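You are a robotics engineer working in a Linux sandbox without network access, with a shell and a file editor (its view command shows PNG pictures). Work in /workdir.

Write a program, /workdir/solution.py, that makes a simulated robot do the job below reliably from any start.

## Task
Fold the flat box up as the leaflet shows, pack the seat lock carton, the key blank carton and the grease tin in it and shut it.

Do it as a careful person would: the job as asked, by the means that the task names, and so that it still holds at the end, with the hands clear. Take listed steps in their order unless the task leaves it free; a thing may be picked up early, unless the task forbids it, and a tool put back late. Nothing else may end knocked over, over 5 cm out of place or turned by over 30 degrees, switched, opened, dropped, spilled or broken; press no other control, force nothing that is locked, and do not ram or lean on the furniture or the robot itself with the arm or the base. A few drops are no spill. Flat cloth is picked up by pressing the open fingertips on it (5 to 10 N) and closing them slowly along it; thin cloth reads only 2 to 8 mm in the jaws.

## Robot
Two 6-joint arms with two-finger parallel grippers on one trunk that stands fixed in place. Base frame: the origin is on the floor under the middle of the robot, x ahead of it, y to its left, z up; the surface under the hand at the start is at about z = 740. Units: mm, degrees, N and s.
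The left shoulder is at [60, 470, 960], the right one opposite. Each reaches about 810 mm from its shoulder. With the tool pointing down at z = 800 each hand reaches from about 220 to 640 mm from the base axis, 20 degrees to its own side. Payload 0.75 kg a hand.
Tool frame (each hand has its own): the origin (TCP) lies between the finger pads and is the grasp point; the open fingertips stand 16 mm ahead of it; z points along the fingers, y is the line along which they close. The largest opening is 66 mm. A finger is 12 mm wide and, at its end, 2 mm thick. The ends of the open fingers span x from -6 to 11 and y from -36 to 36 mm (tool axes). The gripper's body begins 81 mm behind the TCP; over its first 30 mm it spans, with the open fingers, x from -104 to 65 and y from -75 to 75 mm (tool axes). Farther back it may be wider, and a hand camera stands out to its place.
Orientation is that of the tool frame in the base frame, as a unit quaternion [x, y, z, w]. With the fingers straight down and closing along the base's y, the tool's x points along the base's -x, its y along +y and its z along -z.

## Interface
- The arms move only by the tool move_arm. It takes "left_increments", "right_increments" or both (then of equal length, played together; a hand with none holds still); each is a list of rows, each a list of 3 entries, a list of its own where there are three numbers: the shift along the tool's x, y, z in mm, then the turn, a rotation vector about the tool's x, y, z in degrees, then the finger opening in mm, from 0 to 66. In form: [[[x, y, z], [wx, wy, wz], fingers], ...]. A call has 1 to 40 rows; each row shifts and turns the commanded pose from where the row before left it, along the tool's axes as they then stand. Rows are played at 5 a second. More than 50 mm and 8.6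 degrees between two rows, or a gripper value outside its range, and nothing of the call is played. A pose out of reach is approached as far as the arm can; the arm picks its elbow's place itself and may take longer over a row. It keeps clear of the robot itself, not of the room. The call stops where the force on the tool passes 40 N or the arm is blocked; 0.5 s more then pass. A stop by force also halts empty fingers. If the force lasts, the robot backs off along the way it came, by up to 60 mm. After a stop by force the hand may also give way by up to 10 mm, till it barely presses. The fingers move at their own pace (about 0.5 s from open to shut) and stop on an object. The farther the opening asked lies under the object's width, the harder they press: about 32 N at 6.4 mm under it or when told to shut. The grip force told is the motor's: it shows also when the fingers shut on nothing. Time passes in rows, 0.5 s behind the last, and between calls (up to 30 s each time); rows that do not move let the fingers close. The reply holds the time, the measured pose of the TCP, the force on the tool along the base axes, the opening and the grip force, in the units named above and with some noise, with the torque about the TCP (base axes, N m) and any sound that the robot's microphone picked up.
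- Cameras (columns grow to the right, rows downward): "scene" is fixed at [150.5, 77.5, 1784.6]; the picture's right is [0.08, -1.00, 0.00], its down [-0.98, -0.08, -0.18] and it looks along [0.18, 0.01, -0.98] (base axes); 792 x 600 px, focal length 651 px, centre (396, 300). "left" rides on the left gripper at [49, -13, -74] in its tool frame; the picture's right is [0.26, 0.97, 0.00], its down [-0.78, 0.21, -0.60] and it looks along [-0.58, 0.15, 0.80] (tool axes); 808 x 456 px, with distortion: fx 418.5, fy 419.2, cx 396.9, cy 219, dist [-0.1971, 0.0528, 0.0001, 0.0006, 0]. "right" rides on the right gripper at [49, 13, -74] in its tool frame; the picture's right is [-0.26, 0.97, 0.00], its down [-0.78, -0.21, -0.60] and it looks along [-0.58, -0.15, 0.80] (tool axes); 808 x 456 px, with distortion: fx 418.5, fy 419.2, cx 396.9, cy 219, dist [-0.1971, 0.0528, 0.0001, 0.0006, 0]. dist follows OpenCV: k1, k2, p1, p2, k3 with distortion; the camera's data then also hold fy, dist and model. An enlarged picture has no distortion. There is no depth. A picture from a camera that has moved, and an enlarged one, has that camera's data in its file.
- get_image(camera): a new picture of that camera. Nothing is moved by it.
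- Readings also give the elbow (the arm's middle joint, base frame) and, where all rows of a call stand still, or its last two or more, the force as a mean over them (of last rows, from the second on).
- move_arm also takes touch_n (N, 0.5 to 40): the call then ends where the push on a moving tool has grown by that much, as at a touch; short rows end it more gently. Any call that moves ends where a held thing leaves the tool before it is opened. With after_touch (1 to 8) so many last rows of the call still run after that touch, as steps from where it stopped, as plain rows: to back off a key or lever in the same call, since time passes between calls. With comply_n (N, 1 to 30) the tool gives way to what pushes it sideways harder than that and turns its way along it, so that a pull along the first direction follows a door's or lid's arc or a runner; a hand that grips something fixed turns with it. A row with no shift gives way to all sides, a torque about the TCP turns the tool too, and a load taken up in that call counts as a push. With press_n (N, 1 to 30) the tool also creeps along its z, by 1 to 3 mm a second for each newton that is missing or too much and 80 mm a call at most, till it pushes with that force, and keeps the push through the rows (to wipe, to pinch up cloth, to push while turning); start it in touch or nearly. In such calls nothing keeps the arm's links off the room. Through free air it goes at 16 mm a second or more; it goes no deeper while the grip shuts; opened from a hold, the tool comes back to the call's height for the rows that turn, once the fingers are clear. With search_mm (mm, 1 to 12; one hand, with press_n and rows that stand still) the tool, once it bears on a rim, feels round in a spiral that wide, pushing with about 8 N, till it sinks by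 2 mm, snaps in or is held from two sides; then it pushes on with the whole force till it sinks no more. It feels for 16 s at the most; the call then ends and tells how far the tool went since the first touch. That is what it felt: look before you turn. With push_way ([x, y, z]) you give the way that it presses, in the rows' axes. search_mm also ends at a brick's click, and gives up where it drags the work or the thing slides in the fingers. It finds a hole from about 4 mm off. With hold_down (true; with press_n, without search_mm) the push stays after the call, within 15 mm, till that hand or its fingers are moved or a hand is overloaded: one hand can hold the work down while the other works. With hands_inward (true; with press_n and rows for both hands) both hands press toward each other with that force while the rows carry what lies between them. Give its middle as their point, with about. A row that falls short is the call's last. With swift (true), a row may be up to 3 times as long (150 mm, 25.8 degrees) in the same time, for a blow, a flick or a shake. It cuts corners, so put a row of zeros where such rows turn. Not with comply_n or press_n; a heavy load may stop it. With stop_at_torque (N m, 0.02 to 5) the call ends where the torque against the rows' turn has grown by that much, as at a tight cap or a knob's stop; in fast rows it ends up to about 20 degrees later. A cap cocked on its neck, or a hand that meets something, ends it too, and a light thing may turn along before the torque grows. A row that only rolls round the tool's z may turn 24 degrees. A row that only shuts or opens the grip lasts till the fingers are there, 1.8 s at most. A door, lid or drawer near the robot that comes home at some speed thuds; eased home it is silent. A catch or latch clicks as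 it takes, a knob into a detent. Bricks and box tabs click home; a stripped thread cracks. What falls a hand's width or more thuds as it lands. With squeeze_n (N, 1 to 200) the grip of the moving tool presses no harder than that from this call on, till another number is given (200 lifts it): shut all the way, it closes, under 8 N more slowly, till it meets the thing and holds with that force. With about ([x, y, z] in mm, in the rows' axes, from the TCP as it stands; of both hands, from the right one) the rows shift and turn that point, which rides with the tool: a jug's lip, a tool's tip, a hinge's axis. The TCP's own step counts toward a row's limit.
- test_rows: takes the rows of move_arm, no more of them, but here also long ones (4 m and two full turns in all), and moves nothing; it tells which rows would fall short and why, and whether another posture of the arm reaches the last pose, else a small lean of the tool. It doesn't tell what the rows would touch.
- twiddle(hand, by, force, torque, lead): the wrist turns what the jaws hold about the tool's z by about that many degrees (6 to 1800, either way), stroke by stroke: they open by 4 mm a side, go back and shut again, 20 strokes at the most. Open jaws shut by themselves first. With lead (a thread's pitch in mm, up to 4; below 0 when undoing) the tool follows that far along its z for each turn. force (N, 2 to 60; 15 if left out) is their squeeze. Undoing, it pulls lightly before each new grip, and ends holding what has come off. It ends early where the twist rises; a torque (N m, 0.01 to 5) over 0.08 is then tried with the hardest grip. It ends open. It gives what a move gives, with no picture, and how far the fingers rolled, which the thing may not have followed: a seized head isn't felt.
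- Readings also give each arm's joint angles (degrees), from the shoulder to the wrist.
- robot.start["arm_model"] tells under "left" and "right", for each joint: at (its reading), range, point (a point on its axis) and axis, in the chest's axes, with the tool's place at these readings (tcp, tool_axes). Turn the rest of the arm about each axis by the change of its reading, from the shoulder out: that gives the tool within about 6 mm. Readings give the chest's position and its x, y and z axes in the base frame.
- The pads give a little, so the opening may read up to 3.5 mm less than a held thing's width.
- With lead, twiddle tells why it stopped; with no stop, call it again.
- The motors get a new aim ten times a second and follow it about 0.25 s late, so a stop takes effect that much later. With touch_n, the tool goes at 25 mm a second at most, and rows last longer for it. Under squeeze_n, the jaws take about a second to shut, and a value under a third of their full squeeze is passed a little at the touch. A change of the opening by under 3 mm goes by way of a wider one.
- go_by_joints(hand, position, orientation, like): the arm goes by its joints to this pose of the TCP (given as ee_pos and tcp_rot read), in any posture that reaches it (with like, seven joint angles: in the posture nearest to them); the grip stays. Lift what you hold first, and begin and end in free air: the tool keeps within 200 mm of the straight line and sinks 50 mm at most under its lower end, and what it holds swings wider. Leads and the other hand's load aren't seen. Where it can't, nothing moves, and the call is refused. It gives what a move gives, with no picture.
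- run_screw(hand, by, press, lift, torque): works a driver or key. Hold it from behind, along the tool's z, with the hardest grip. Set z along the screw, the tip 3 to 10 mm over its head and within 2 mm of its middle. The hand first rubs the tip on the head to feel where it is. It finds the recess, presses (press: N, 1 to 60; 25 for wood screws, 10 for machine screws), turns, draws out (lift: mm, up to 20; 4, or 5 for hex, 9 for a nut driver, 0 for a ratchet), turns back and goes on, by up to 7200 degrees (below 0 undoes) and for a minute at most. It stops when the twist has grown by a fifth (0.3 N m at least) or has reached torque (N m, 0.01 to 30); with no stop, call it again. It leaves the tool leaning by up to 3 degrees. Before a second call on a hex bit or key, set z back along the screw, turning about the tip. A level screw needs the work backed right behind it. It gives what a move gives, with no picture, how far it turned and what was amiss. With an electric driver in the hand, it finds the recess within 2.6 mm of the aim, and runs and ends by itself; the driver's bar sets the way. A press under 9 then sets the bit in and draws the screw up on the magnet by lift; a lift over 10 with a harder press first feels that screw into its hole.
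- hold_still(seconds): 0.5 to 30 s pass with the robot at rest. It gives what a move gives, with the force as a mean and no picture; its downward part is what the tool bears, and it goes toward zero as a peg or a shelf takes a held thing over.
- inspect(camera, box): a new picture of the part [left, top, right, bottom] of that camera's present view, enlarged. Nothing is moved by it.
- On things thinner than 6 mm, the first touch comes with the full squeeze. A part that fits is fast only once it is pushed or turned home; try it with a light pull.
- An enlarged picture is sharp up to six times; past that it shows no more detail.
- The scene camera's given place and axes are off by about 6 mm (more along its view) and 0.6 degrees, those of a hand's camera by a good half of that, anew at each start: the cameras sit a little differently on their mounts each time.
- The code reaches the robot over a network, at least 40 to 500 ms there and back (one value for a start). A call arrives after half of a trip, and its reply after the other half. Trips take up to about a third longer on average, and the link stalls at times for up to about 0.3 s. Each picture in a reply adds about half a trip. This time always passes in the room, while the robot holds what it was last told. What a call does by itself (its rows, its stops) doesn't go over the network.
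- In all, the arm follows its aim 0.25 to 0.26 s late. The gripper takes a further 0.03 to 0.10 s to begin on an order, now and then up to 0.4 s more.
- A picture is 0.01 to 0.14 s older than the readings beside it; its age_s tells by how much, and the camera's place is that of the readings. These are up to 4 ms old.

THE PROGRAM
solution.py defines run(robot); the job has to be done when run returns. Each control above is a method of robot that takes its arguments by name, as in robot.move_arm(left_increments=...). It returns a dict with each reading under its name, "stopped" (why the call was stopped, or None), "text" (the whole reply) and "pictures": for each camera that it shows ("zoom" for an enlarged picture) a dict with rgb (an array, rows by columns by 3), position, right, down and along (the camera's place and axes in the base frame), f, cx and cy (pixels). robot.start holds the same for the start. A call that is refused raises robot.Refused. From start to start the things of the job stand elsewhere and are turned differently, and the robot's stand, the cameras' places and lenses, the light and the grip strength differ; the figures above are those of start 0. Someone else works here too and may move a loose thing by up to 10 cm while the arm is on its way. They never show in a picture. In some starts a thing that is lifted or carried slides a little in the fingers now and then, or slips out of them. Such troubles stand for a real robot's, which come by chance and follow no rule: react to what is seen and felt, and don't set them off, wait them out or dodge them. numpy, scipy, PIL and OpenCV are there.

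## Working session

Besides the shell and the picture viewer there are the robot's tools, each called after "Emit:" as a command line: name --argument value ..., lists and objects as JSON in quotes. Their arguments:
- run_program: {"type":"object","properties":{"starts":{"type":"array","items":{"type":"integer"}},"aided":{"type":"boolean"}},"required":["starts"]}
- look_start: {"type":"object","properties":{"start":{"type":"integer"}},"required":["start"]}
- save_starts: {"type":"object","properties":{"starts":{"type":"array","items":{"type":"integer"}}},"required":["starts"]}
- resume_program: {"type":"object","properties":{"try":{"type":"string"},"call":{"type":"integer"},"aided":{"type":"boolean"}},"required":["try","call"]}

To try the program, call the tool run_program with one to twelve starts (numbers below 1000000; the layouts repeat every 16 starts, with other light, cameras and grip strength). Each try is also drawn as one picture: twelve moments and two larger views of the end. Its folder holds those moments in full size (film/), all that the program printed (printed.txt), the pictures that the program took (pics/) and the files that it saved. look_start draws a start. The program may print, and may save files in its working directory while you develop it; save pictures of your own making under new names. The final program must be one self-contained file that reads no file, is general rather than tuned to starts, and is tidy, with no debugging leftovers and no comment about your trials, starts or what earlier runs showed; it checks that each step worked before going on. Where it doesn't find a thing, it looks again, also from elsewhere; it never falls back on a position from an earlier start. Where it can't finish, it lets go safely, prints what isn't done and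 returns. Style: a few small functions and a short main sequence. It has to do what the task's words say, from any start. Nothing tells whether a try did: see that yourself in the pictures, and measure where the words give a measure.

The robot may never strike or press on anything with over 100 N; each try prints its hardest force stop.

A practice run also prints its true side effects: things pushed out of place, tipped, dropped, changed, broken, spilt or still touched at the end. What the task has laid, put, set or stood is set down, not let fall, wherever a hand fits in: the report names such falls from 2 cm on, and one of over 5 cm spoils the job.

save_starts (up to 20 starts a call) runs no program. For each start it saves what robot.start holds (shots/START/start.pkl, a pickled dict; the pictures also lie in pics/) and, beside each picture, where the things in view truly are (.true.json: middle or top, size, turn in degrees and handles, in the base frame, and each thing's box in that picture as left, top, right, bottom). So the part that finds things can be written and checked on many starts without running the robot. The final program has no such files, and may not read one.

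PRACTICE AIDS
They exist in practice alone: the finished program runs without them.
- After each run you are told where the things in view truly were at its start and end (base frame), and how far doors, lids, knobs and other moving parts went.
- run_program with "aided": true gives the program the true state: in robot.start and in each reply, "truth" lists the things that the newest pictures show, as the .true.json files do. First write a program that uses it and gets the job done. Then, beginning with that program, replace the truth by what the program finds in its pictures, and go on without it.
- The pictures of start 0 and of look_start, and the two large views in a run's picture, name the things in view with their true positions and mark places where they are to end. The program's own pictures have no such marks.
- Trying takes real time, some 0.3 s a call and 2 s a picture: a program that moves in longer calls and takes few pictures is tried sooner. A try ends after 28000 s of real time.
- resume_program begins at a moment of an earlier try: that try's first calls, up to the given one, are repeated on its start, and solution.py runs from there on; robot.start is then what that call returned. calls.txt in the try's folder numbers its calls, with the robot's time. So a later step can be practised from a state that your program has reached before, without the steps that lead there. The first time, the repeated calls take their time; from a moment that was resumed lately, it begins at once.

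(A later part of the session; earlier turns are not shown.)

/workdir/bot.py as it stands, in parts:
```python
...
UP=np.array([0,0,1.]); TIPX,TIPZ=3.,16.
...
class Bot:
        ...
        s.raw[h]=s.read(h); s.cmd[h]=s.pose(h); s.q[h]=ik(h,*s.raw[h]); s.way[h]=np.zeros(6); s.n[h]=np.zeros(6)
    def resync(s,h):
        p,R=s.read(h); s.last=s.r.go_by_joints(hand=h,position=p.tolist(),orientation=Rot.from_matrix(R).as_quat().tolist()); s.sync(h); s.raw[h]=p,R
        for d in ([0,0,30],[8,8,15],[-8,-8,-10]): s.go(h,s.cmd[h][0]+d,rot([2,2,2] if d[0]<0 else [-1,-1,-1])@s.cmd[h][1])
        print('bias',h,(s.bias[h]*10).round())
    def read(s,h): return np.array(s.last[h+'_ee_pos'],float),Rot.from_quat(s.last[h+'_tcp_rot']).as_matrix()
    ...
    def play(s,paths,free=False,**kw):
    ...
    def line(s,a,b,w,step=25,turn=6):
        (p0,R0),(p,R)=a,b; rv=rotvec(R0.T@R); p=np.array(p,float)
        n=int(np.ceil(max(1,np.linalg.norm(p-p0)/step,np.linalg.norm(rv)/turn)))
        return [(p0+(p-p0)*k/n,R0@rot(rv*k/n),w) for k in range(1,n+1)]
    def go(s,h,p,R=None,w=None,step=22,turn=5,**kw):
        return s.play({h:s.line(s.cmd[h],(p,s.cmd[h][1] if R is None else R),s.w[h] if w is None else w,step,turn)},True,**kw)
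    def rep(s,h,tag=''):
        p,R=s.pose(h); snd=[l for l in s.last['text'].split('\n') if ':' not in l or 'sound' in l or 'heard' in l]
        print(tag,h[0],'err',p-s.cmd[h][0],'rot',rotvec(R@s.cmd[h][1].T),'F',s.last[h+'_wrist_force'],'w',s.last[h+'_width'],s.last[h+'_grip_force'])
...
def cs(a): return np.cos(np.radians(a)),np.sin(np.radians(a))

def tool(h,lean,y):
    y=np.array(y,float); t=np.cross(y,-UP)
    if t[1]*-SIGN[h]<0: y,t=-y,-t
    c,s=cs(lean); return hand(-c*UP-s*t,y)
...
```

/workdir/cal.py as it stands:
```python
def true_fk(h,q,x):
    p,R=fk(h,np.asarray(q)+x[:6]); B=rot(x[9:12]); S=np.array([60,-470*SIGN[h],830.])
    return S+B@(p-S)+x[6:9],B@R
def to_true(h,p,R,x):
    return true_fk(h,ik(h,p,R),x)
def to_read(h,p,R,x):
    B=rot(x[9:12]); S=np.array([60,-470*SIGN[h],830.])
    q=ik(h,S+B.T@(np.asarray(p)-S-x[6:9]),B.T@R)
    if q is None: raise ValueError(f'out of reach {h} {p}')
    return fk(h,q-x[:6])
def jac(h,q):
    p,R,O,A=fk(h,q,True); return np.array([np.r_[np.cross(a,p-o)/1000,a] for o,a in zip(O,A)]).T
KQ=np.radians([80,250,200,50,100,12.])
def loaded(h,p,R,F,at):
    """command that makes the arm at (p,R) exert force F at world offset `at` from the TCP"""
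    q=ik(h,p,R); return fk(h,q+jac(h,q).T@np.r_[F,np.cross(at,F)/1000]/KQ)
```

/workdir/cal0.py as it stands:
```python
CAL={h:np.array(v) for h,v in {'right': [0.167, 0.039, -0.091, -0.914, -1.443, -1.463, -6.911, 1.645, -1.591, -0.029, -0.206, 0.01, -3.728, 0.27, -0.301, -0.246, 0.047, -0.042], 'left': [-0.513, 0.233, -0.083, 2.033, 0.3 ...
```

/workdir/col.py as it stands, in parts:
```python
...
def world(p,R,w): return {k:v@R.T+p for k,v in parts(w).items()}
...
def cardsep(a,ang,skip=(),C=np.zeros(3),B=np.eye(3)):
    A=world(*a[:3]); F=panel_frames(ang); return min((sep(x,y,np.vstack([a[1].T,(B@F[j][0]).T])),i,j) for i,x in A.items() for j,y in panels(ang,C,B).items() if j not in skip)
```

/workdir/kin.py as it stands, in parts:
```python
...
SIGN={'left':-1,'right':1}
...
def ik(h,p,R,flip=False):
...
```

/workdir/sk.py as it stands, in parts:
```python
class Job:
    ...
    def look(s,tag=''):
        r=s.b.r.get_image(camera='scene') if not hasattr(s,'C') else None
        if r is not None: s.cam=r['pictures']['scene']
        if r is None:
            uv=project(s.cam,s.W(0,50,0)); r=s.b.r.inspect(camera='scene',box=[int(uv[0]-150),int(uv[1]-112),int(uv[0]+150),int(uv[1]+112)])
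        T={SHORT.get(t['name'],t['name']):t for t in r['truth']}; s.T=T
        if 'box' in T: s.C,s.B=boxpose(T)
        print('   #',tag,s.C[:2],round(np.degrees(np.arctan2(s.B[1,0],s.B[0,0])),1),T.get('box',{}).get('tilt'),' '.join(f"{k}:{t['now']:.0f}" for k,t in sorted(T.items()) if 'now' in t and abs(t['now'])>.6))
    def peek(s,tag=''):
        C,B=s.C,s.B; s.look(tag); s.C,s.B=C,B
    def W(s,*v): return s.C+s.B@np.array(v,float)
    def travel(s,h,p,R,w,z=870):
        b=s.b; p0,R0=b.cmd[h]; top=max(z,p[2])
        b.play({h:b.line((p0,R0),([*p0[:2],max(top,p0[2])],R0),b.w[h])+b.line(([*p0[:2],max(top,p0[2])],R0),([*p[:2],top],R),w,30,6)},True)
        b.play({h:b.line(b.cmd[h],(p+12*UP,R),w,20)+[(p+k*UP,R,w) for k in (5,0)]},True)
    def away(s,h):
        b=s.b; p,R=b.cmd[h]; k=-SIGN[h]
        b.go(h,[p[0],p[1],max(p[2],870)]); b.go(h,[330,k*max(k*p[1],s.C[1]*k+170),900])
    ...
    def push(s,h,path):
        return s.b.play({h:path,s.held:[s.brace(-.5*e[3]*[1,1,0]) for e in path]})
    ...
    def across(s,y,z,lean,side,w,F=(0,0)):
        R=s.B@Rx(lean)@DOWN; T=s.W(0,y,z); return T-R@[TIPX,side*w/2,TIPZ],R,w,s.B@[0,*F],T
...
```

View /workdir/pics/m.png

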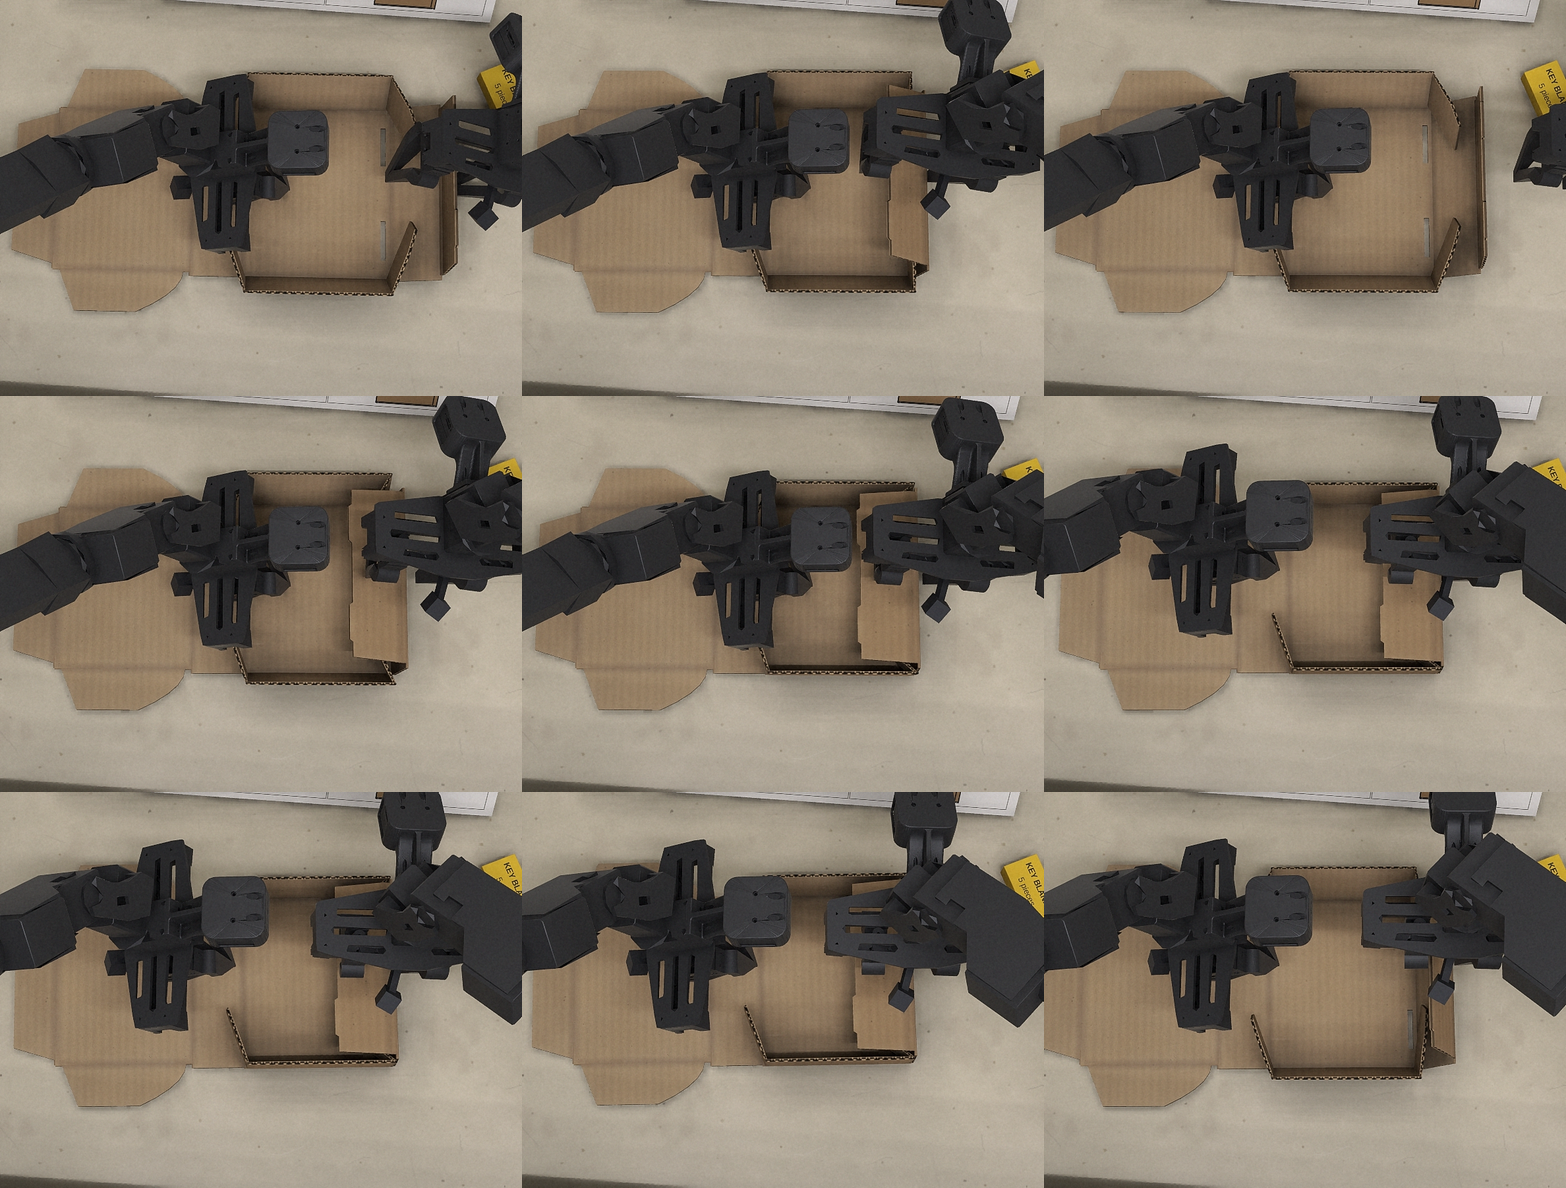

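View /workdir/pics/leaf.png

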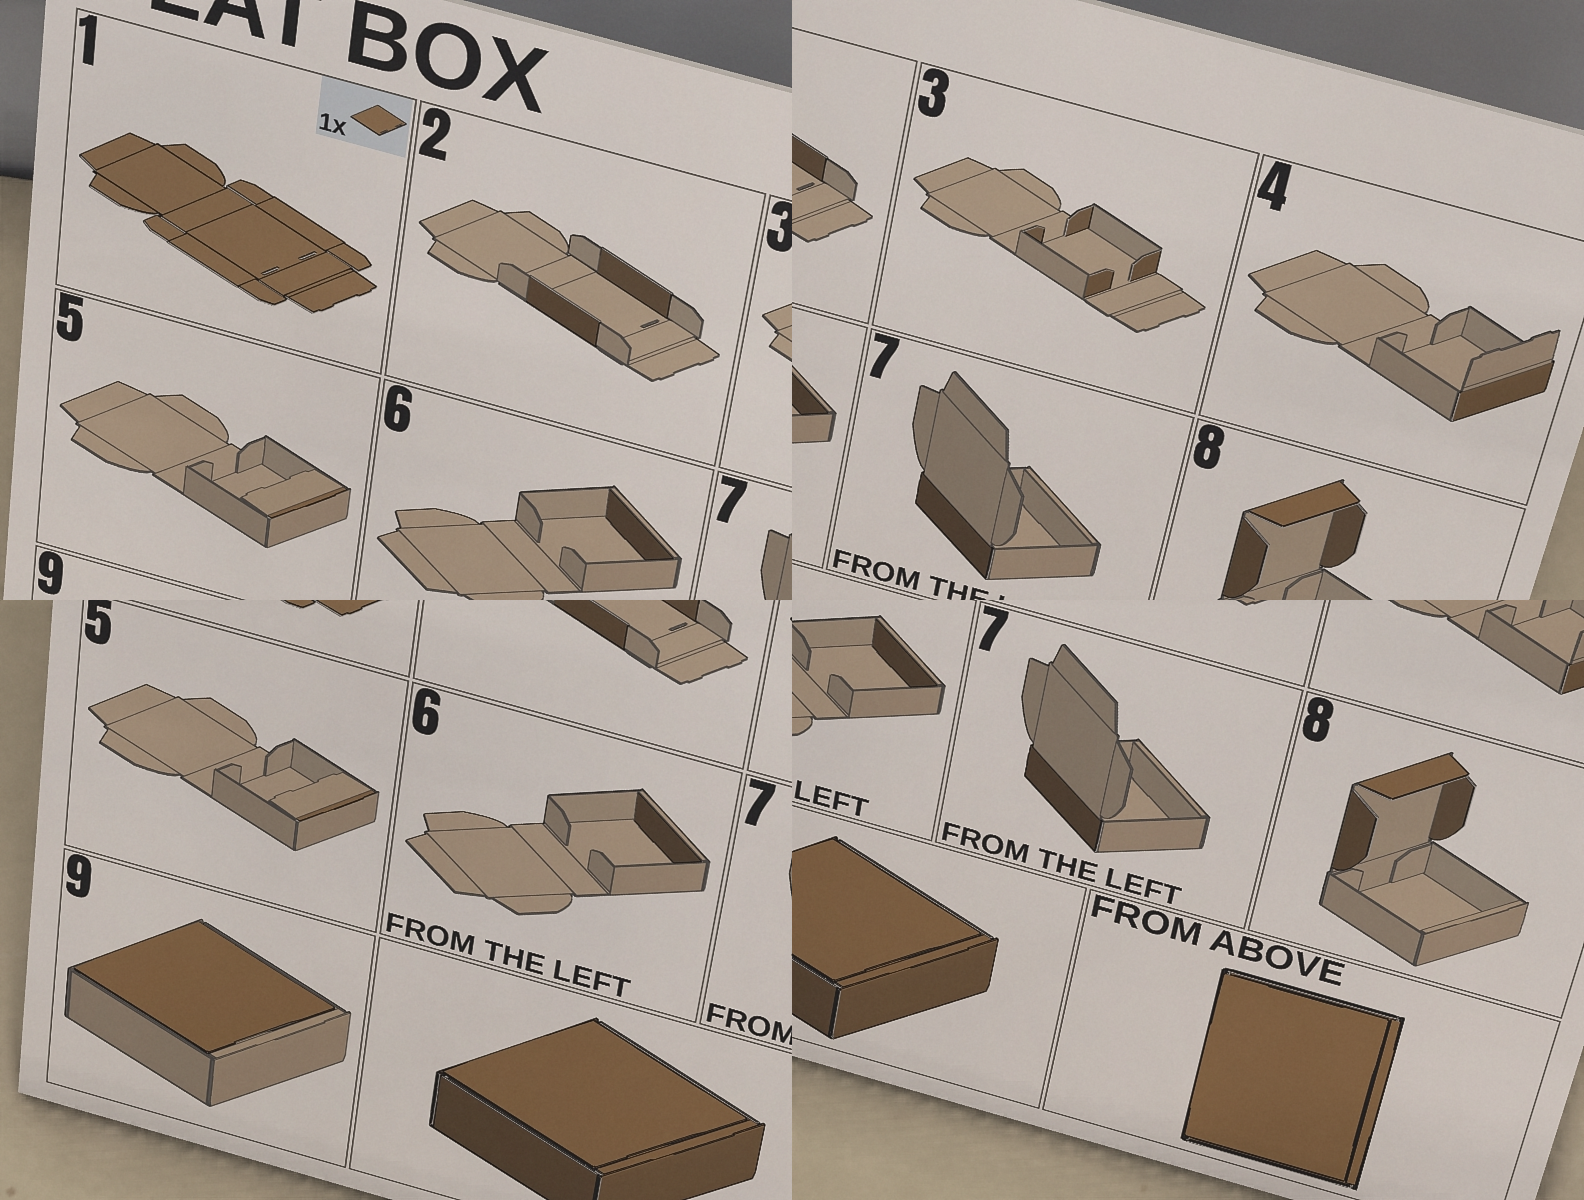

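```bash
cd /workdir && cat runs/027_start0/printed.txt; tail -25 runs/027_start0/solution.py; echo; cat runs/026_start0/printed.txt | head -70; cat shape.py col.py
```

```text
   # start [397.9  27.7] 3.2 0 bear+:-1 fear+:-1 fear-:-1 side+:70 side-:70
resync left [-0.5  0.8 -2.4] [ 0.4  0.1 -0.2] 72.6
resync right [0.  0.2 0.1] [ 0.1  0.1 -0.1] 73.5
hold r err [-1.8  0.7  0.4] rot [0.1 0.1 0. ] F [-1.2, -2.8, 32.9] w 0.0 25.3
again l err [ 7.5  8.6 -2.6] rot [ 0.1 -0.1  1.1] F [15.0, -7.8, 0.0] w 14.8 2.5
   # again [399.6  31.8] 3.1 0 bear+:-5 bear-:-1 fear+:-5 fear-:-1 side+:137 side-:70
   # free [399.6  31.8] 3.1 0 bear+:-1 bear-:-1 fear+:-1 fear-:-1 side+:70 side-:70
long l err [ 7.3  8.8 -2.3] rot [ 0.  -0.2  0.9] F [15.3, -8.5, 0.0] w 14.8 3.2
   # long [399.6  31.8] 3.1 0 bear+:-5 bear-:-1 fear+:-5 fear-:-1 side+:137 side-:70
   # held [399.7  31.9] 3.0 0 bear+:-6 bear-:-1 fear+:-6 fear-:-1 side+:137 side-:70
   # free [399.7  31.9] 3.0 0 bear+:-1 bear-:-1 fear+:-1 fear-:-1 side+:72 side-:70
10N l err [8.6 8.5 0.2] rot [-0.3 -0.4  1. ] F [14.7, -4.2, 12.4] w 15.2 3.5
   # 10N [399.5  32.1] 3.1 0 bear+:-20 bear-:-1 fear+:-20 fear-:-1 side+:144 side-:70
   # free [399.6  32.2] 3.1 0 bear+:-8 bear-:-1 fear+:-8 fear-:-1 side+:73 side-:70
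18N l err [9.2 9.1 3.4] rot [-0.3 -0.2  1.2] F [9.9, 1.7, 33.4] w 14.8 2.2
   # 18N [399.5  32.2] 3.1 0 bear+:-38 bear-:-1 fear+:-38 fear-:-1 side+:150 side-:70
   # free [399.6  32.2] 3.1 0 bear+:-35 bear-:-1 fear+:-35 fear-:-1 side+:82 side-:70
   # later [400.4  32.2] 3.0 0 bear+:-35 bear-:-1 fear+:-34 fear-:-1 side+:82 side-:70
        b=s.b; y0=np.degrees(np.arctan2(s.B[1,0],s.B[0,0])); hs=dict(zip((s.A,s.L),pts)); Rs={h:tool(h,lean,[1,0,0]) for h in hs}
        def st(h,k,f,z=0):
            at=lambda k:s.C+k*(np.array([x,y,740])-s.C)+Rz(y0+k*(yaw-y0))@[*hs[h],2.8+z]; T=at(k); v=at(k+.01)-T
            return (tcp(Rs[h],T),Rs[h],0,-f*UP+max(f,0)*.55*v/np.linalg.norm(v),T)
        for h in hs: s.travel(h,*st(h,0,0,6)[:3])
        n=int(np.hypot(x-s.C[0],y-s.C[1])/8+abs(yaw-y0)/3)+2
        b.play({h:[st(h,0,0),st(h,0,F/2)]+[st(h,k,F) for k in np.linspace(0,1,n)] for h in hs}); b.rep('left'); b.rep('right'); s.peek()
        b.play({h:[st(h,1,f) for f in np.linspace(F,-2,6)]+[st(h,1,0,z) for z in (5,20,40)] for h in hs}); s.look('slid')
def arc(u,a): c,s=cs(a); return c*u+s*UP
def FINGERS(t): return np.array([(x,y*(1.5+.456*k),-k) for k in (0,t) for x in (-5-.4*k,5+.18*k) for y in (1,-1)])
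def sides(j):
    for sx in (1,-1):
        j.away('left'); j.hold('right',-45*sx,-10); j.fold('left',j.W(81.5*sx,15,1.4),j.B[:,0]*sx,47,33,142)
def run(robot):
    j=Job(robot); b=j.b
    for h in SIGN: b.resync(h)
    j.away('left'); j.hold('right',-45,-10); h='left'; u=j.B[:,0]; H=j.W(81.5,15,1.4); st=j.finger(h,u,33)
    face=lambda a,F:st(H+38*arc(u,a)-1.4*arc(u,a+90),F*arc(u,a+90),14)
    j.travel(h,*face(50,0)[:3])
    def over(end,F,t=0,tag=''):
        j.push(h,[face(a,3) for a in np.linspace(60,135,6)]+[face(a,f) for a,f in zip(np.linspace(135,end,5),np.linspace(3,F,5))]); b.rep(h,tag); j.peek(tag)
        if t: robot.hold_still(seconds=t); j.peek('held')
        j.push(h,[face(a,0) for a in np.linspace(135,50,6)]); j.peek('free')
    over(140,3,0,'again'); over(140,3,15,'long'); over(150,10,0,'10N'); over(160,18,0,'18N')
    robot.hold_still(seconds=30); j.peek('later')

   # start [373.8  86.3] 9.2 0 
 l err [2.1 2.1 0.8] rot [-0.  -0.3  0.4] F [-10.2, 9.7, 15.2] w 0.0 24.9
 r err [ 2.3 -3.8  0.3] rot [-0.7 -0.1 -0.3] F [7.1, 10.5, 4.6] w 0.0 24.6
   #  [399.4  25.9] 1.8 0 
   # slid [399.4  25.8] 1.8 0 
hold r err [-0.7  0.7  0.4] rot [-0.1 -0.2  0.3] F [-2.9, -3.9, 27.3] w 0.0 25.0
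edge l err [-0.6  1.4  1.6] rot [ 0.2  0.5 -0.2] F [18.1, -3.6, -0.6] w 61.8 6.2
bite1 l err [ 0.4  7.6 -4.4] rot [0.8 0.7 0.2] F [25.0, -8.2, -0.5] w 61.8 6.0
   #  [398.   28.9] 3.5 0 side+:31
   #  [398.   28.9] 3.5 0 side+:10
edge l err [-1.   0.4  1.6] rot [0.2 0.2 0. ] F [16.0, -4.3, -0.1] w 60.3 1.8
90 l err [0.4 1.  2.7] rot [-0.2 -0.1 -0.2] F [14.4, -10.1, -3.9] w 60.3 1.3
   #  [398.  29.] 3.6 0 side+:87
end l err [1.8 0.3 2.8] rot [-0.1 -0.2 -0. ] F [13.5, -8.1, -1.1] w 25.9 1.5
   #  [398.1  29. ] 3.5 0 bear+:-1 fear+:-1 side+:135
   # free [398.  29.] 3.6 0 bear+:-1 fear+:-1 side+:70
hold r err [ 0.6 -1.2  0.7] rot [-0.1  0.  -0.1] F [-3.5, -3.5, 24.5] w 0.0 25.4
edge l err [ 0.2 -0.   1.1] rot [ 0.2 -0.6 -0.5] F [-18.6, 11.3, 13.2] w 62.2 6.3
bite1 l err [-2.8  0.7 -4.3] rot [ 0.6 -0.6 -0.3] F [-12.0, -2.5, -4.6] w 62.2 5.9
   #  [397.2  26.9] 3.4 0 bear+:-1 fear+:-1 side+:70 side-:34
   #  [397.4  26.9] 3.5 0 bear+:-1 fear+:-1 side+:70 side-:11
edge l err [2.1 0.4 1.1] rot [ 0.1 -0.8 -0.8] F [-11.9, 8.5, 12.9] w 61.8 5.1
90 l err [-2.6 -0.8  0.4] rot [-0.1 -0.3 -0.1] F [-9.7, 6.8, 4.2] w 61.0 1.4
   #  [397.8  27.2] 3.2 0 bear+:-1 fear+:-1 side+:70 side-:86
end l err [-4.1 -0.5  0.9] rot [-0.  -0.2 -0.1] F [-10.4, 7.5, 11.2] w 25.5 2.1
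   #  [397.9  27.3] 3.2 0 bear+:-1 bear-:-4 fear+:-1 fear-:-4 side+:70 side-:137
   # free [398.   27.8] 3.2 0 bear+:-1 bear-:-1 fear+:-1 fear-:-1 side+:70 side-:70
hold r err [-1.5  0.8  0.5] rot [-0.1 -0.1  0.2] F [-4.1, -3.5, 26.2] w 0.0 24.6
   #  [395.1  23.9] 2.8 0 bear+:-1 bear-:-1 fear+:-1 fear-:-1 side+:70 side-:70
90 l err [-3.2  0.1  0.9] rot [-0.   0.2 -0.2] F [-8.5, 6.9, 3.0] w 0.0 24.9
   #  [395.   24.1] 2.8 0 bear+:92 fear+:-1 fear-:-1 side+:71 side-:70
end l err [-0.1  3.  -0.6] rot [0.3 0.1 0. ] F [-9.9, 7.3, 4.0] w 0.0 24.9
   #  [395.   24.1] 2.8 0 bear+:136 fear+:-1 fear-:-1 side+:65 side-:70
   # ear [395.1  24.1] 2.9 0 bear+:69 fear+:-1 fear-:-1 side+:65 side-:70
90 l err [-0.8  0.7 -0.4] rot [ 0.3 -0.2 -0.2] F [-6.3, 6.4, 2.9] w 0.0 24.6
   #  [395.2  24.2] 2.9 0 bear+:69 bear-:91 fear+:-1 fear-:-1 side+:65 side-:72
end l err [-0.5  0.1 -0.8] rot [ 0.4 -0.2 -0.2] F [-5.9, 6.6, 3.0] w 0.0 25.0
   #  [395.3  24.2] 2.9 0 bear+:69 bear-:139 fear+:-1 fear-:-1 side+:65 side-:66
   # ear [395.3  24.4] 2.9 0 bear+:69 bear-:71 fear+:-1 fear-:-1 side+:65 side-:66
hold l err [ 1.8 -0.2  0.5] rot [-0.1 -0.4  0.2] F [-0.5, 3.6, 29.3] w 0.0 25.4
   #  [393.7  20. ] 2.7 0 bear+:69 bear-:71 fear+:-1 fear-:-1 side+:65 side-:66
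90 r err [-2.7  2.4  0.9] rot [ 0.3 -0.   0.7] F [-9.3, -8.9, 3.1] w 0.0 25.1
   #  [394.   19.9] 2.6 0 bear+:69 bear-:71 fear+:94 fear-:-1 side+:71 side-:66
end r err [-0.6 -1.1 -0.3] rot [ 0.1 -0.2  0.1] F [-11.1, -10.9, 3.3] w 0.0 25.6
   #  [394.   19.9] 2.6 0 bear+:69 bear-:71 fear+:136 fear-:-1 side+:65 side-:66
   # ear [394.   19.9] 2.6 0 bear+:69 bear-:71 fear+:69 fear-:-1 side+:66 side-:66
90 r err [-1.9 -0.7  1.9] rot [ 0.2 -0.   0.1] F [-6.0, -8.0, 3.0] w 0.0 25.0
   #  [394.2  19.9] 2.6 0 bear+:69 bear-:71 fear+:69 fear-:90 side+:66 side-:72
end r err [-2.9  1.3 -0.7] rot [-0.1 -0.1  0.5] F [-4.9, -7.7, 3.8] w 0.0 24.8
   #  [394.2  19.9] 2.6 0 bear+:69 bear-:71 fear+:69 fear-:140 side+:66 side-:65
   # ear [394.3  19.9] 2.7 0 bear+:69 bear-:71 fear+:69 fear-:71 side+:66 side-:65
edge r err [-0.5  0.7  0.3] rot [ 0.4  0.4 -0.9] F [-4.4, -17.8, 6.7] w 62.2 7.5
bite1 r err [-5.1 13.1  3.4] rot [ 1.8 -0.2  0.9] F [1.4, -4.8, -3.5] w 60.7 1.9
   #  [394.2  19.8] 2.5 0 bear+:69 bear-:71 fear+:69 fear-:71 front:10 inner:29 side+:66 side-:65 top:27
   #  [394.2  19.8] 2.5 0 bear+:69 bear-:71 fear+:69 fear-:71 inner:12 side+:66 side-:65 top:10
under r err [-2.2  4.2  1.7] rot [ 0.4 -0.3  0.4] F [-7.8, -3.7, 3.6] w 50.0 0.1
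   #  [394.2  19.8] 2.5 0 bear+:69 bear-:71 fear+:69 fear-:71 inner:12 side+:66 side-:65 top:10
30 r err [-2.4  5.   2. ] rot [ 0.8 -0.   0. ] F [1.6, 0.3, -10.0] w 50.3 0.6
   #  [394.2  19.8] 2.5 0 bear+:69 bear-:71 fear+:69 fear-:71 front:18 inner:19 side+:66 side-:65 top:19
90 r err [-1.4 -0.4  1.6] rot [0.5 0.1 0.2] F [-8.3, -10.0, 2.2] w 30.3 0.3
   #  [394.2  19.8] 2.5 0 bear+:69 bear-:71 fear+:85 fear-:84 front:78 inner:21 side+:63 side-:64 top:20
   # front [394.2  19.8] 2.5 0 bear+:69 bear-:71 fear+:69 fear-:71 front:37 inner:12 side+:63 side-:64 top:11
up r err [-1.1 -0.5  1.6] rot [ 0.2 -0.1  0. ] F [-8.0, -8.3, 1.9] w 44.0 0.1
   #  [394.2  19.8] 2.5 0 bear+:69 bear-:71 fear+:82 fear-:82 front:74 inner:16 side+:63 side-:64 top:16
55 r err [-1.3  1.8  2. ] rot [ 0.3 -0.  -0.1] F [-6.3, -8.3, 4.3] w 44.4 0.4
   #  [394.2  19.8] 2.5 0 bear+:69 bear-:71 fear+:113 fear-:113 front:98 inner:24 side+:66 side-:66 top:22
95 r err [ 7.2 -2.4 14.5] rot [ 1.1 -0.3  0.5] F [-13.6, -21.2, 20.3] w 43.7 1.4
   #  [394.7  20.3] 2.6 0 bear+:69 bear-:71 fear+:126 fear-:126 front:99 inner:31 side+:70 side-:70 top:33
  NOTE stopped in row 3 (right hand): the force on the tool passed its limit at 40 N (the readings are from after the stop) (hand on the other arm); the commanded pose is now the measured one
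135 r err [0. 0. 0.] rot [0. 0. 0.] F [2.5, 2.3, 2.7] w 34.4 0.6
# convex parts of the hand in tool axes (dev only)
def _box(x,y,z): return np.array([(a,b,c) for a in x for b in y for c in z],float)
def parts(w):
    P={'rail':_box((-22,22),(-75,75),(-108,-78)),'d405':np.vstack([_box((-104,-55),(-23,23),(-132,-84))]),'mount':_box((-60,0),(-15,15),(-135,-90)),
       'cam':_box((40,62),(-24,24),(-88,-66)),'wrist':_box((-30,30),(-32,32),(-225,-108))}
    for s in (1,-1):
        P[f'f{s}']=np.array([(x,s*(w/2+y),z) for xs,ys,z in (((-2,8),(0,1.5),16),((-29,20),(6.5,32),-52),((-29,20),(6.5,32),-78)) for x in xs for y in ys])
    return P
# dev: clearance between convex parts
exec(open('shape.py').read())
_k=np.arange(700)+.5; _z=1-2*_k/700; _a=np.pi*(1+5**.5)*_k
DIRS=np.stack([np.sqrt(1-_z*_z)*np.cos(_a),np.sqrt(1-_z*_z)*np.sin(_a),_z],1)
def sep(A,B,extra=None):
    D=DIRS if extra is None else np.vstack([DIRS,extra,-extra]); s=(B@D.T).min(0)-(A@D.T).max(0); return s.max()
def world(p,R,w): return {k:v@R.T+p for k,v in parts(w).items()}
def handsep(a,b):
    A=world(*a[:3]);B=world(*b[:3]); ex=np.vstack([a[1].T,b[1].T]); return min((sep(x,y,ex),i,j) for i,x in A.items() for j,y in B.items())
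def panel_frames(ang):
    T={'base':(np.eye(3),np.zeros(3))}
    for k,(par,pt,ax,_) in PANELS.items():
        if par:
            R=rot(np.r_[ax,0]*ang.get(k,0)); p=np.r_[pt,1.4]; T[k]=T[par][0]@R,T[par][0]@(p-R@p)+T[par][1]
    return T
def panels(ang,C=np.zeros(3),B=np.eye(3)):
    return {k:(np.array([(x,y,z) for x,y in PANELS[k][3] for z in (0,2.8)])@R.T+t)@B.T+C for k,(R,t) in panel_frames(ang).items()}
def cardsep(a,ang,skip=(),C=np.zeros(3),B=np.eye(3)):
    A=world(*a[:3]); F=panel_frames(ang); return min((sep(x,y,np.vstack([a[1].T,(B@F[j][0]).T])),i,j) for i,x in A.items() for j,y in panels(ang,C,B).items() if j not in skip)
```

```bash
cd /workdir
cat > /tmp/a.py <<'E'
exec(open('kin.py').read());exec(open('model.py').read());exec(open('cal.py').read());exec(open('cal0.py').read());exec(open('bot.py').read());exec(open('col.py').read())
for C in ([395,20,740],[395,-60,740],[430,-100,740],[400,-140,740]):
  C=np.array(C,float)
  for lean in (33,50,60,70,76):
    R=tool('left',lean,[1,0,0]); T=C+[0,81,42]; p=T-R@[17.7,0,-39]
    ang={'side+':90,'side-':90,'bear+':70,'bear-':70}
    print(C[:2],lean,R[:,0],p-C,ik('left',p,R),cardsep((p,R,28),ang,('bear+','bear-'),C), min(world(p,R,28)['cam'][:,2])-740)
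E
python /tmp/a.py; sed -n 140,152p runs/034_start0/calls.txt | cut -c1-150
```

```text
[395.  20.] 33 [ 0.   0.8 -0.5] [ 0.  44.9 18.9] [ 41.5  41.2  95.9  53.   30.7 -92.3] (np.float64(-1.6438825973525582), 'f-1', 'base') 40.516596083360696
[395.  20.] 50 [ 0.   0.6 -0.8] [ 0.  39.7 30.5] [  37.5   42.2  101.8   90.    37.4 -129.9] (np.float64(11.277312565494412), 'f-1', 'base') 25.419496631365746
[395.  20.] 60 [ 0.   0.5 -0.9] [ 0.  38.4 37.8] [  35.4   44.4  103.7  102.9   46.4 -143.5] (np.float64(14.335074612349445), 'cam', 'lid') 17.1350746123494
[395.  20.] 70 [ 0.   0.3 -0.9] [ 0.  38.3 45.3] [  33.7   47.5  104.4  111.    56.8 -152.1] (np.float64(6.806160768977406), 'cam', 'lid') 9.606160768977361
[395.  20.] 76 [ 0.   0.2 -1. ] [ 0.  38.9 49.7] [  32.9   49.8  104.2  114.3   63.4 -155.7] (np.float64(2.747790507164382), 'cam', 'back') 5.547790507164336
[395. -60.] 33 [ 0.   0.8 -0.5] [ 0.  44.9 18.9] [ 48.3  49.3  78.5  41.2  33.4 -72.9] (np.float64(-1.6438825973525582), 'f-1', 'base') 40.516596083360696
[395. -60.] 50 [ 0.   0.6 -0.8] [ 0.  39.7 30.5] [  45.2   48.7   86.8   83.3   32.9 -114.7] (np.float64(11.277312565494412), 'f-1', 'base') 25.419496631365746
[395. -60.] 60 [ 0.   0.5 -0.9] [ 0.  38.4 37.8] [  43.5   50.    89.8  101.9   39.9 -133.1] (np.float64(14.335074612349445), 'cam', 'lid') 17.1350746123494
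[395. -60.] 70 [ 0.   0.3 -0.9] [ 0.  38.3 45.3] [  42.2   52.4   91.2  113.7   49.5 -144.7] (np.float64(6.806160768977406), 'cam', 'lid') 9.606160768977361
[395. -60.] 76 [ 0.   0.2 -1. ] [ 0.  38.9 49.7] [  41.6   54.4   91.4  118.6   55.8 -149.4] (np.float64(2.747790507164382), 'cam', 'back') 5.547790507164336
[ 430. -100.] 33 [ 0.   0.8 -0.5] [ 0.  44.9 18.9] [ 48.4  59.4  57.3  32.5  42.3 -62. ] (np.float64(-1.6438825973525582), 'f-1', 'base') 40.516596083360696
[ 430. -100.] 50 [ 0.   0.6 -0.8] [ 0.  39.7 30.5] [ 45.5  56.9  68.6  69.1  35.1 -97.2] (np.float64(11.277312565494412), 'f-1', 'base') 25.419496631365746
[ 430. -100.] 60 [ 0.   0.5 -0.9] [ 0.  38.4 37.8] [  44.1   57.5   72.5   90.4   38.5 -117.8] (np.float64(14.335074612349445), 'cam', 'lid') 17.1350746123494
[ 430. -100.] 70 [ 0.   0.3 -0.9] [ 0.  38.3 45.3] [  42.9   59.3   74.5  105.9   45.7 -132.4] (np.float64(6.806160768977406), 'cam', 'lid') 9.606160768977361
[ 430. -100.] 76 [ 0.   0.2 -1. ] [ 0.  38.9 49.7] [  42.3   60.9   74.9  112.7   51.  -138.5] (np.float64(2.747790507164382), 'cam', 'back') 5.547790507164336
[ 400. -140.] 33 [ 0.   0.8 -0.5] [ 0.  44.9 18.9] [ 53.3  62.4  51.   28.6  42.8 -53.9] (np.float64(-1.6438825973525582), 'f-1', 'base') 40.516596083360696
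[ 400. -140.] 50 [ 0.   0.6 -0.8] [ 0.  39.7 30.5] [ 50.8  58.8  64.6  66.6  31.8 -90.6] (np.float64(11.277312565494412), 'f-1', 'base') 25.419496631365746
[ 400. -140.] 60 [ 0.   0.5 -0.9] [ 0.  38.4 37.8] [  49.5   59.    69.2   91.5   34.2 -114.9] (np.float64(14.335074612349445), 'cam', 'lid') 17.1350746123494
[ 400. -140.] 70 [ 0.   0.3 -0.9] [ 0.  38.3 45.3] [  48.5   60.5   71.7  109.4   41.4 -132. ] (np.float64(6.806160768977406), 'cam', 'lid') 9.606160768977361
[ 400. -140.] 76 [ 0.   0.2 -1. ] [ 0.  38.9 49.7] [  48.    62.    72.3  117.    46.8 -138.9] (np.float64(2.747790507164382), 'cam', 'back') 5.547790507164336
```

```bash
cd /workdir && wc -l runs/034_start0/calls.txt; head -3 runs/034_start0/calls.txt | cut -c1-200; tail -30 runs/034_start0/calls.txt | cut -c1-120
cat >> sk.py <<'E'
def release(s):
    b=s.b; g=s.held; b.play({g:[s.brace(k=k) for k in (.6,.2,-.1)]}); b.go(g,b.cmd[g][0]+70*UP)
def earhold(s,h,lean=66,F=9):
    b=s.b; R=tool(h,lean,s.B[:,0])
    def st(z,w,F,f=0*UP): T=s.W(0,81,z); return T-R@[17.7,0,-39],R,w,f-F*UP,T
    b.go(h,st(110,66,0)[0],R,66); b.go(h,st(66,66,0)[0]); s.peek('over')
    b.play({h:[st(*a) for a in ((60,66,0),(56,66,1),(55,66,3))]}); b.rep(h,'touch'); s.peek()
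    b.play({h:[st(*a) for a in ((53,60,3),(51,54,3),(49,48,3))]}); b.rep(h,'half'); s.peek()
    b.play({h:[st(*a) for a in ((47,42,4),(45,36,4),(43,30,5),(42,26,F))]}); b.rep(h,'full'); s.peek()
    s.held=h; s.brace=lambda f=0*UP,k=1:st(42,26,F*k,f)
def roll2(s,h):
    b=s.b
    def I(a,eta,r,lean,gap,F):
        c,si=cs(a+eta); c2,s2=cs(a+min(.8*eta,90)); y=-69.1-46.9*cs(a)[0]-6.9*c2-r*c-1.4*si; z=1.4+46.9*cs(a)[1]+6.9*s2+r*si-1.4*c
        w=((y+69.1)*cs(a)[1]+(z-1.4)*cs(a)[0]+1.4+gap)/cs(a+lean-90)[0]
        return s.across(y,z,lean,1,min(w,52),(F*si,F*c))
    s.travel(h,*s.across(-178,56,25,-1,52)[:3])
    s.push(h,[I(*a) for a in ((36,62,36,25,20,0),(44,72,36,25,15,1),(52,81,36,25,10,1.5),(62,85,37,24,6,2),(74,88,37,20,4,3))]); b.rep(h,'74'); s.peek()
    s.push(h,[I(*a) for a in ((82,92,37,16,2,3),(88,100,37,14,1,3))]); b.rep(h,'100'); s.peek()
    s.push(h,[I(*a) for a in ((90,112,36,12,0,3),(90,125,36,9,0,3))]); b.rep(h,'125'); s.peek()
    s.push(h,[I(*a) for a in ((90,138,35,7,0,3),(90,150,35,5,0,3))]); b.rep(h,'150'); s.peek()
    s.push(h,[I(*a) for a in ((90,162,34,2,0,2),(90,172,34,0,0,1))]); b.rep(h,'172'); s.peek()
    p,R=b.cmd[h]; b.play({h:[(p,R,0)]*3}); b.rep(h,'squeeze'); s.peek()
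    b.play({h:[(p,R,24)]*3}); s.peek(); b.go(h,p+70*UP); s.look('rolled')
E
cat > e21.py <<'E'
def run(robot):
    j=Job(robot); b=j.b
    for h in SIGN: b.resync(h)
    j.away('right'); b.go('left',b.cmd['left'][0]+60*UP); j.look()
    earhold(j,'left'); roll2(j,'right')
    release(j); j.look('end')
E
./mk sk.py e21.py
```

```text
138 runs/034_start0/calls.txt
1 0.1 s get_image
2 5.4 s move_arm
3 10.6 s move_arm
109 161.1 s move_arm
110 161.2 s inspect
111 163.6 s move_arm
112 163.7 s inspect
113 166.0 s move_arm
114 166.1 s inspect
115 167.8 s move_arm
116 167.9 s inspect
117 169.3 s move_arm
118 169.4 s inspect
119 172.3 s move_arm
120 172.4 s inspect
121 174.1 s move_arm
122 174.2 s inspect
123 175.8 s move_arm
124 175.9 s inspect
125 177.2 s move_arm
126 178.6 s move_arm
127 179.6 s move_arm
128 179.7 s inspect
129 180.8 s move_arm
130 180.9 s inspect
131 182.1 s move_arm
132 182.2 s inspect
133 183.5 s move_arm
134 183.6 s inspect
135 189.7 s move_arm
136 189.8 s inspect
137 191.4 s move_arm
138 191.5 s inspect
```

Emit:
resume_program --try "034_start0" --call 149 --aided true

```text
refused: call: 1 to 138 in that try
```

Emit:
resume_program --try "034_start0" --call 118 --aided true

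```text
start 0: the program crashed; ended at 170 s after 2 calls; force stops 0; side effects: spares box is still touched; spares box front is still touched; picture: runs/035_start0/film.png
truly, at the start (base frame, mm): flat box middle [374.0, 86.0, 741.0], turned 9.0 degrees; seat lock carton middle [328.0, -274.0, 751.0], turned -96.0 degrees; flat box inside top [374.0, 88.0, 743.0], turned 9.0 degrees; key blank carton middle [487.0, -122.0, 749.0], turned 166.0 degrees; grease tin middle [358.0, 450.0, 750.0], turned -23.0 degrees; flat box inner wall middle [397.0, -58.0, 741.0], turned to 0.0 degrees (shut 90.0, open 0.0); flat box wall top middle [393.0, -32.0, 741.0], turned to -0.0 degrees (shut 90.0, open 0.0); flat box left front ear middle [285.0, -24.0, 741.0], turned to -0.0 degrees (shut 90.0, open 0.0); flat box front wall middle [389.0, -5.0, 741.0], turned to -0.0 degrees (shut 90.0, open 0.0); flat box lid middle [345.0, 264.0, 741.0], turned to 0.0 degrees (shut 90.0, open 0.0); flat box back wall middle [359.0, 178.0, 741.0], turned to -0.0 degrees (shut 90.0, open 0.0); flat box left side middle [270.0, 70.0, 741.0], turned to -0.0 degrees (shut 90.0, open 0.0); flat box right front ear middle [493.0, 9.0, 741.0], turned to -0.0 degrees (shut 90.0, open 0.0); flat box right lid wing middle [438.0, 282.0, 741.0], turned to 0.0 degrees (shut 90.0, open 0.0); flat box left lid wing middle [251.0, 252.0, 741.0], turned to 0.0 degrees (shut 90.0, open 0.0); flat box right back ear middle [463.0, 194.0, 741.0], turned to 0.0 degrees (shut 90.0, open 0.0)
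truly, at the end (base frame, mm): flat box middle [397.0, 22.0, 741.0], turned 4.0 degrees; seat lock carton middle [328.0, -274.0, 751.0], turned -96.0 degrees; flat box inside top [397.0, 24.0, 743.0], turned 4.0 degrees; key blank carton middle [498.0, -154.0, 749.0], turned -154.0 degrees; flat box inner wall middle [401.0, -34.0, 809.0], turned to 14.6 degrees (shut 90.0, open 0.0); flat box wall top middle [402.0, -53.0, 791.0], turned to 42.6 degrees (shut 90.0, open 0.0); flat box front wall middle [402.0, -51.0, 765.0], turned to 80.5 degrees (shut 90.0, open 0.0); flat box back wall middle [390.0, 114.0, 741.0], turned to 0.2 degrees (shut 90.0, open 0.0); flat box right front ear middle [466.0, -37.0, 775.0], turned to 93.7 degrees (shut 90.0, open 0.0); flat box right back ear middle [460.0, 102.0, 773.0], turned to 69.2 degrees (shut 90.0, open 0.0); flat box left back ear middle [323.0, 91.0, 773.0], turned to 70.8 degrees (shut 90.0, open 0.0); flat box left front ear middle [336.0, -46.0, 775.0], turned to 93.5 degrees (shut 90.0, open 0.0); flat box right side middle [488.0, 28.0, 763.0], turned to 64.7 degrees (shut 90.0, open 0.0); flat box left side middle [305.0, 15.0, 763.0], turned to 65.0 degrees (shut 90.0, open 0.0); flat box lid middle [384.0, 202.0, 742.0], turned to -0.2 degrees (shut 90.0, open 0.0); flat box right lid wing middle [478.0, 211.0, 742.0], turned to 0.3 degrees (shut 90.0, open 0.0)
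truly, parts that move: flat box inner wall turns from 90 (shut) to 0 (open) degrees: 0 at the start, 0 to 35.8 on the way, 14.6 at the end; flat box wall top turns from 90 (shut) to 0 (open) degrees: -0 at the start, -0 to 101.9 on the way, 42.6 at the end; flat box left front ear turns from 90 (shut) to 0 (open) degrees: -0 at the start, -0 to 93.5 on the way, 93.5 at the end; flat box front wall turns from 90 (shut) to 0 (open) degrees: -0 at the start, -0 to 80.5 on the way, 80.5 at the end; flat box lid turns from 90 (shut) to 0 (open) degrees: 0 at the start, -0.2 to 0 on the way, -0.2 at the end; flat box back wall turns from 90 (shut) to 0 (open) degrees: -0 at the start, -0 to 0.2 on the way, 0.2 at the end; flat box left side turns from 90 (shut) to 0 (open) degrees: -0 at the start, -0 to 65.3 on the way, 65 at the end; flat box right front ear turns from 90 (shut) to 0 (open) degrees: -0 at the start, -0 to 93.7 on the way, 93.7 at the end
   # start [396.9  22. ] 4.1 0 bear+:69 bear-:71 fear+:94 fear-:94 front:80 inner:15 side+:65 side-:65 top:43
Traceback (most recent call last):
  File "solution.py", line 282, in run
    for h in SIGN: b.resync(h)
                   ~~~~~~~~^^^
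  File "solution.py", line 92, in resync
    p,R=s.read(h); s.last=s.r.go_by_joints(hand=h,position=p.tolist(),orientation=Rot.from_matrix(R).as_quat().tolist()); s.sync(h); s.raw[h]=p,R
                          ~~~~~~~~~~~~~~~~^^^^^^^^^^^^^^^^^^^^^^^^^^^^^^^^^^^^^^^^^^^^^^^^^^^^^^^^^^^^^^^^^^^^^^^^^^^^^^
Refused: it found no way there; nothing moved
```

```bash
cd /workdir && python - <<'E'
s=open('bot.py').read()
s=s.replace("""    def resync(s,h):
""","""    def resync(s,h,up=None):
        if up is not None: s.play({h:s.line(s.cmd[h],(s.cmd[h][0]+up,s.cmd[h][1]),s.w[h])})
""")
open('bot.py','w').write(s)
E
cat > e21.py <<'E'
def run(robot):
    j=Job(robot); b=j.b
    b.resync('right',[0,-60,60]); b.resync('left',[0,30,70])
    j.away('right'); j.look()
    earhold(j,'left'); roll2(j,'right')
    release(j); j.look('end')
E
./mk sk.py e21.py
```

```text
(no output)
```

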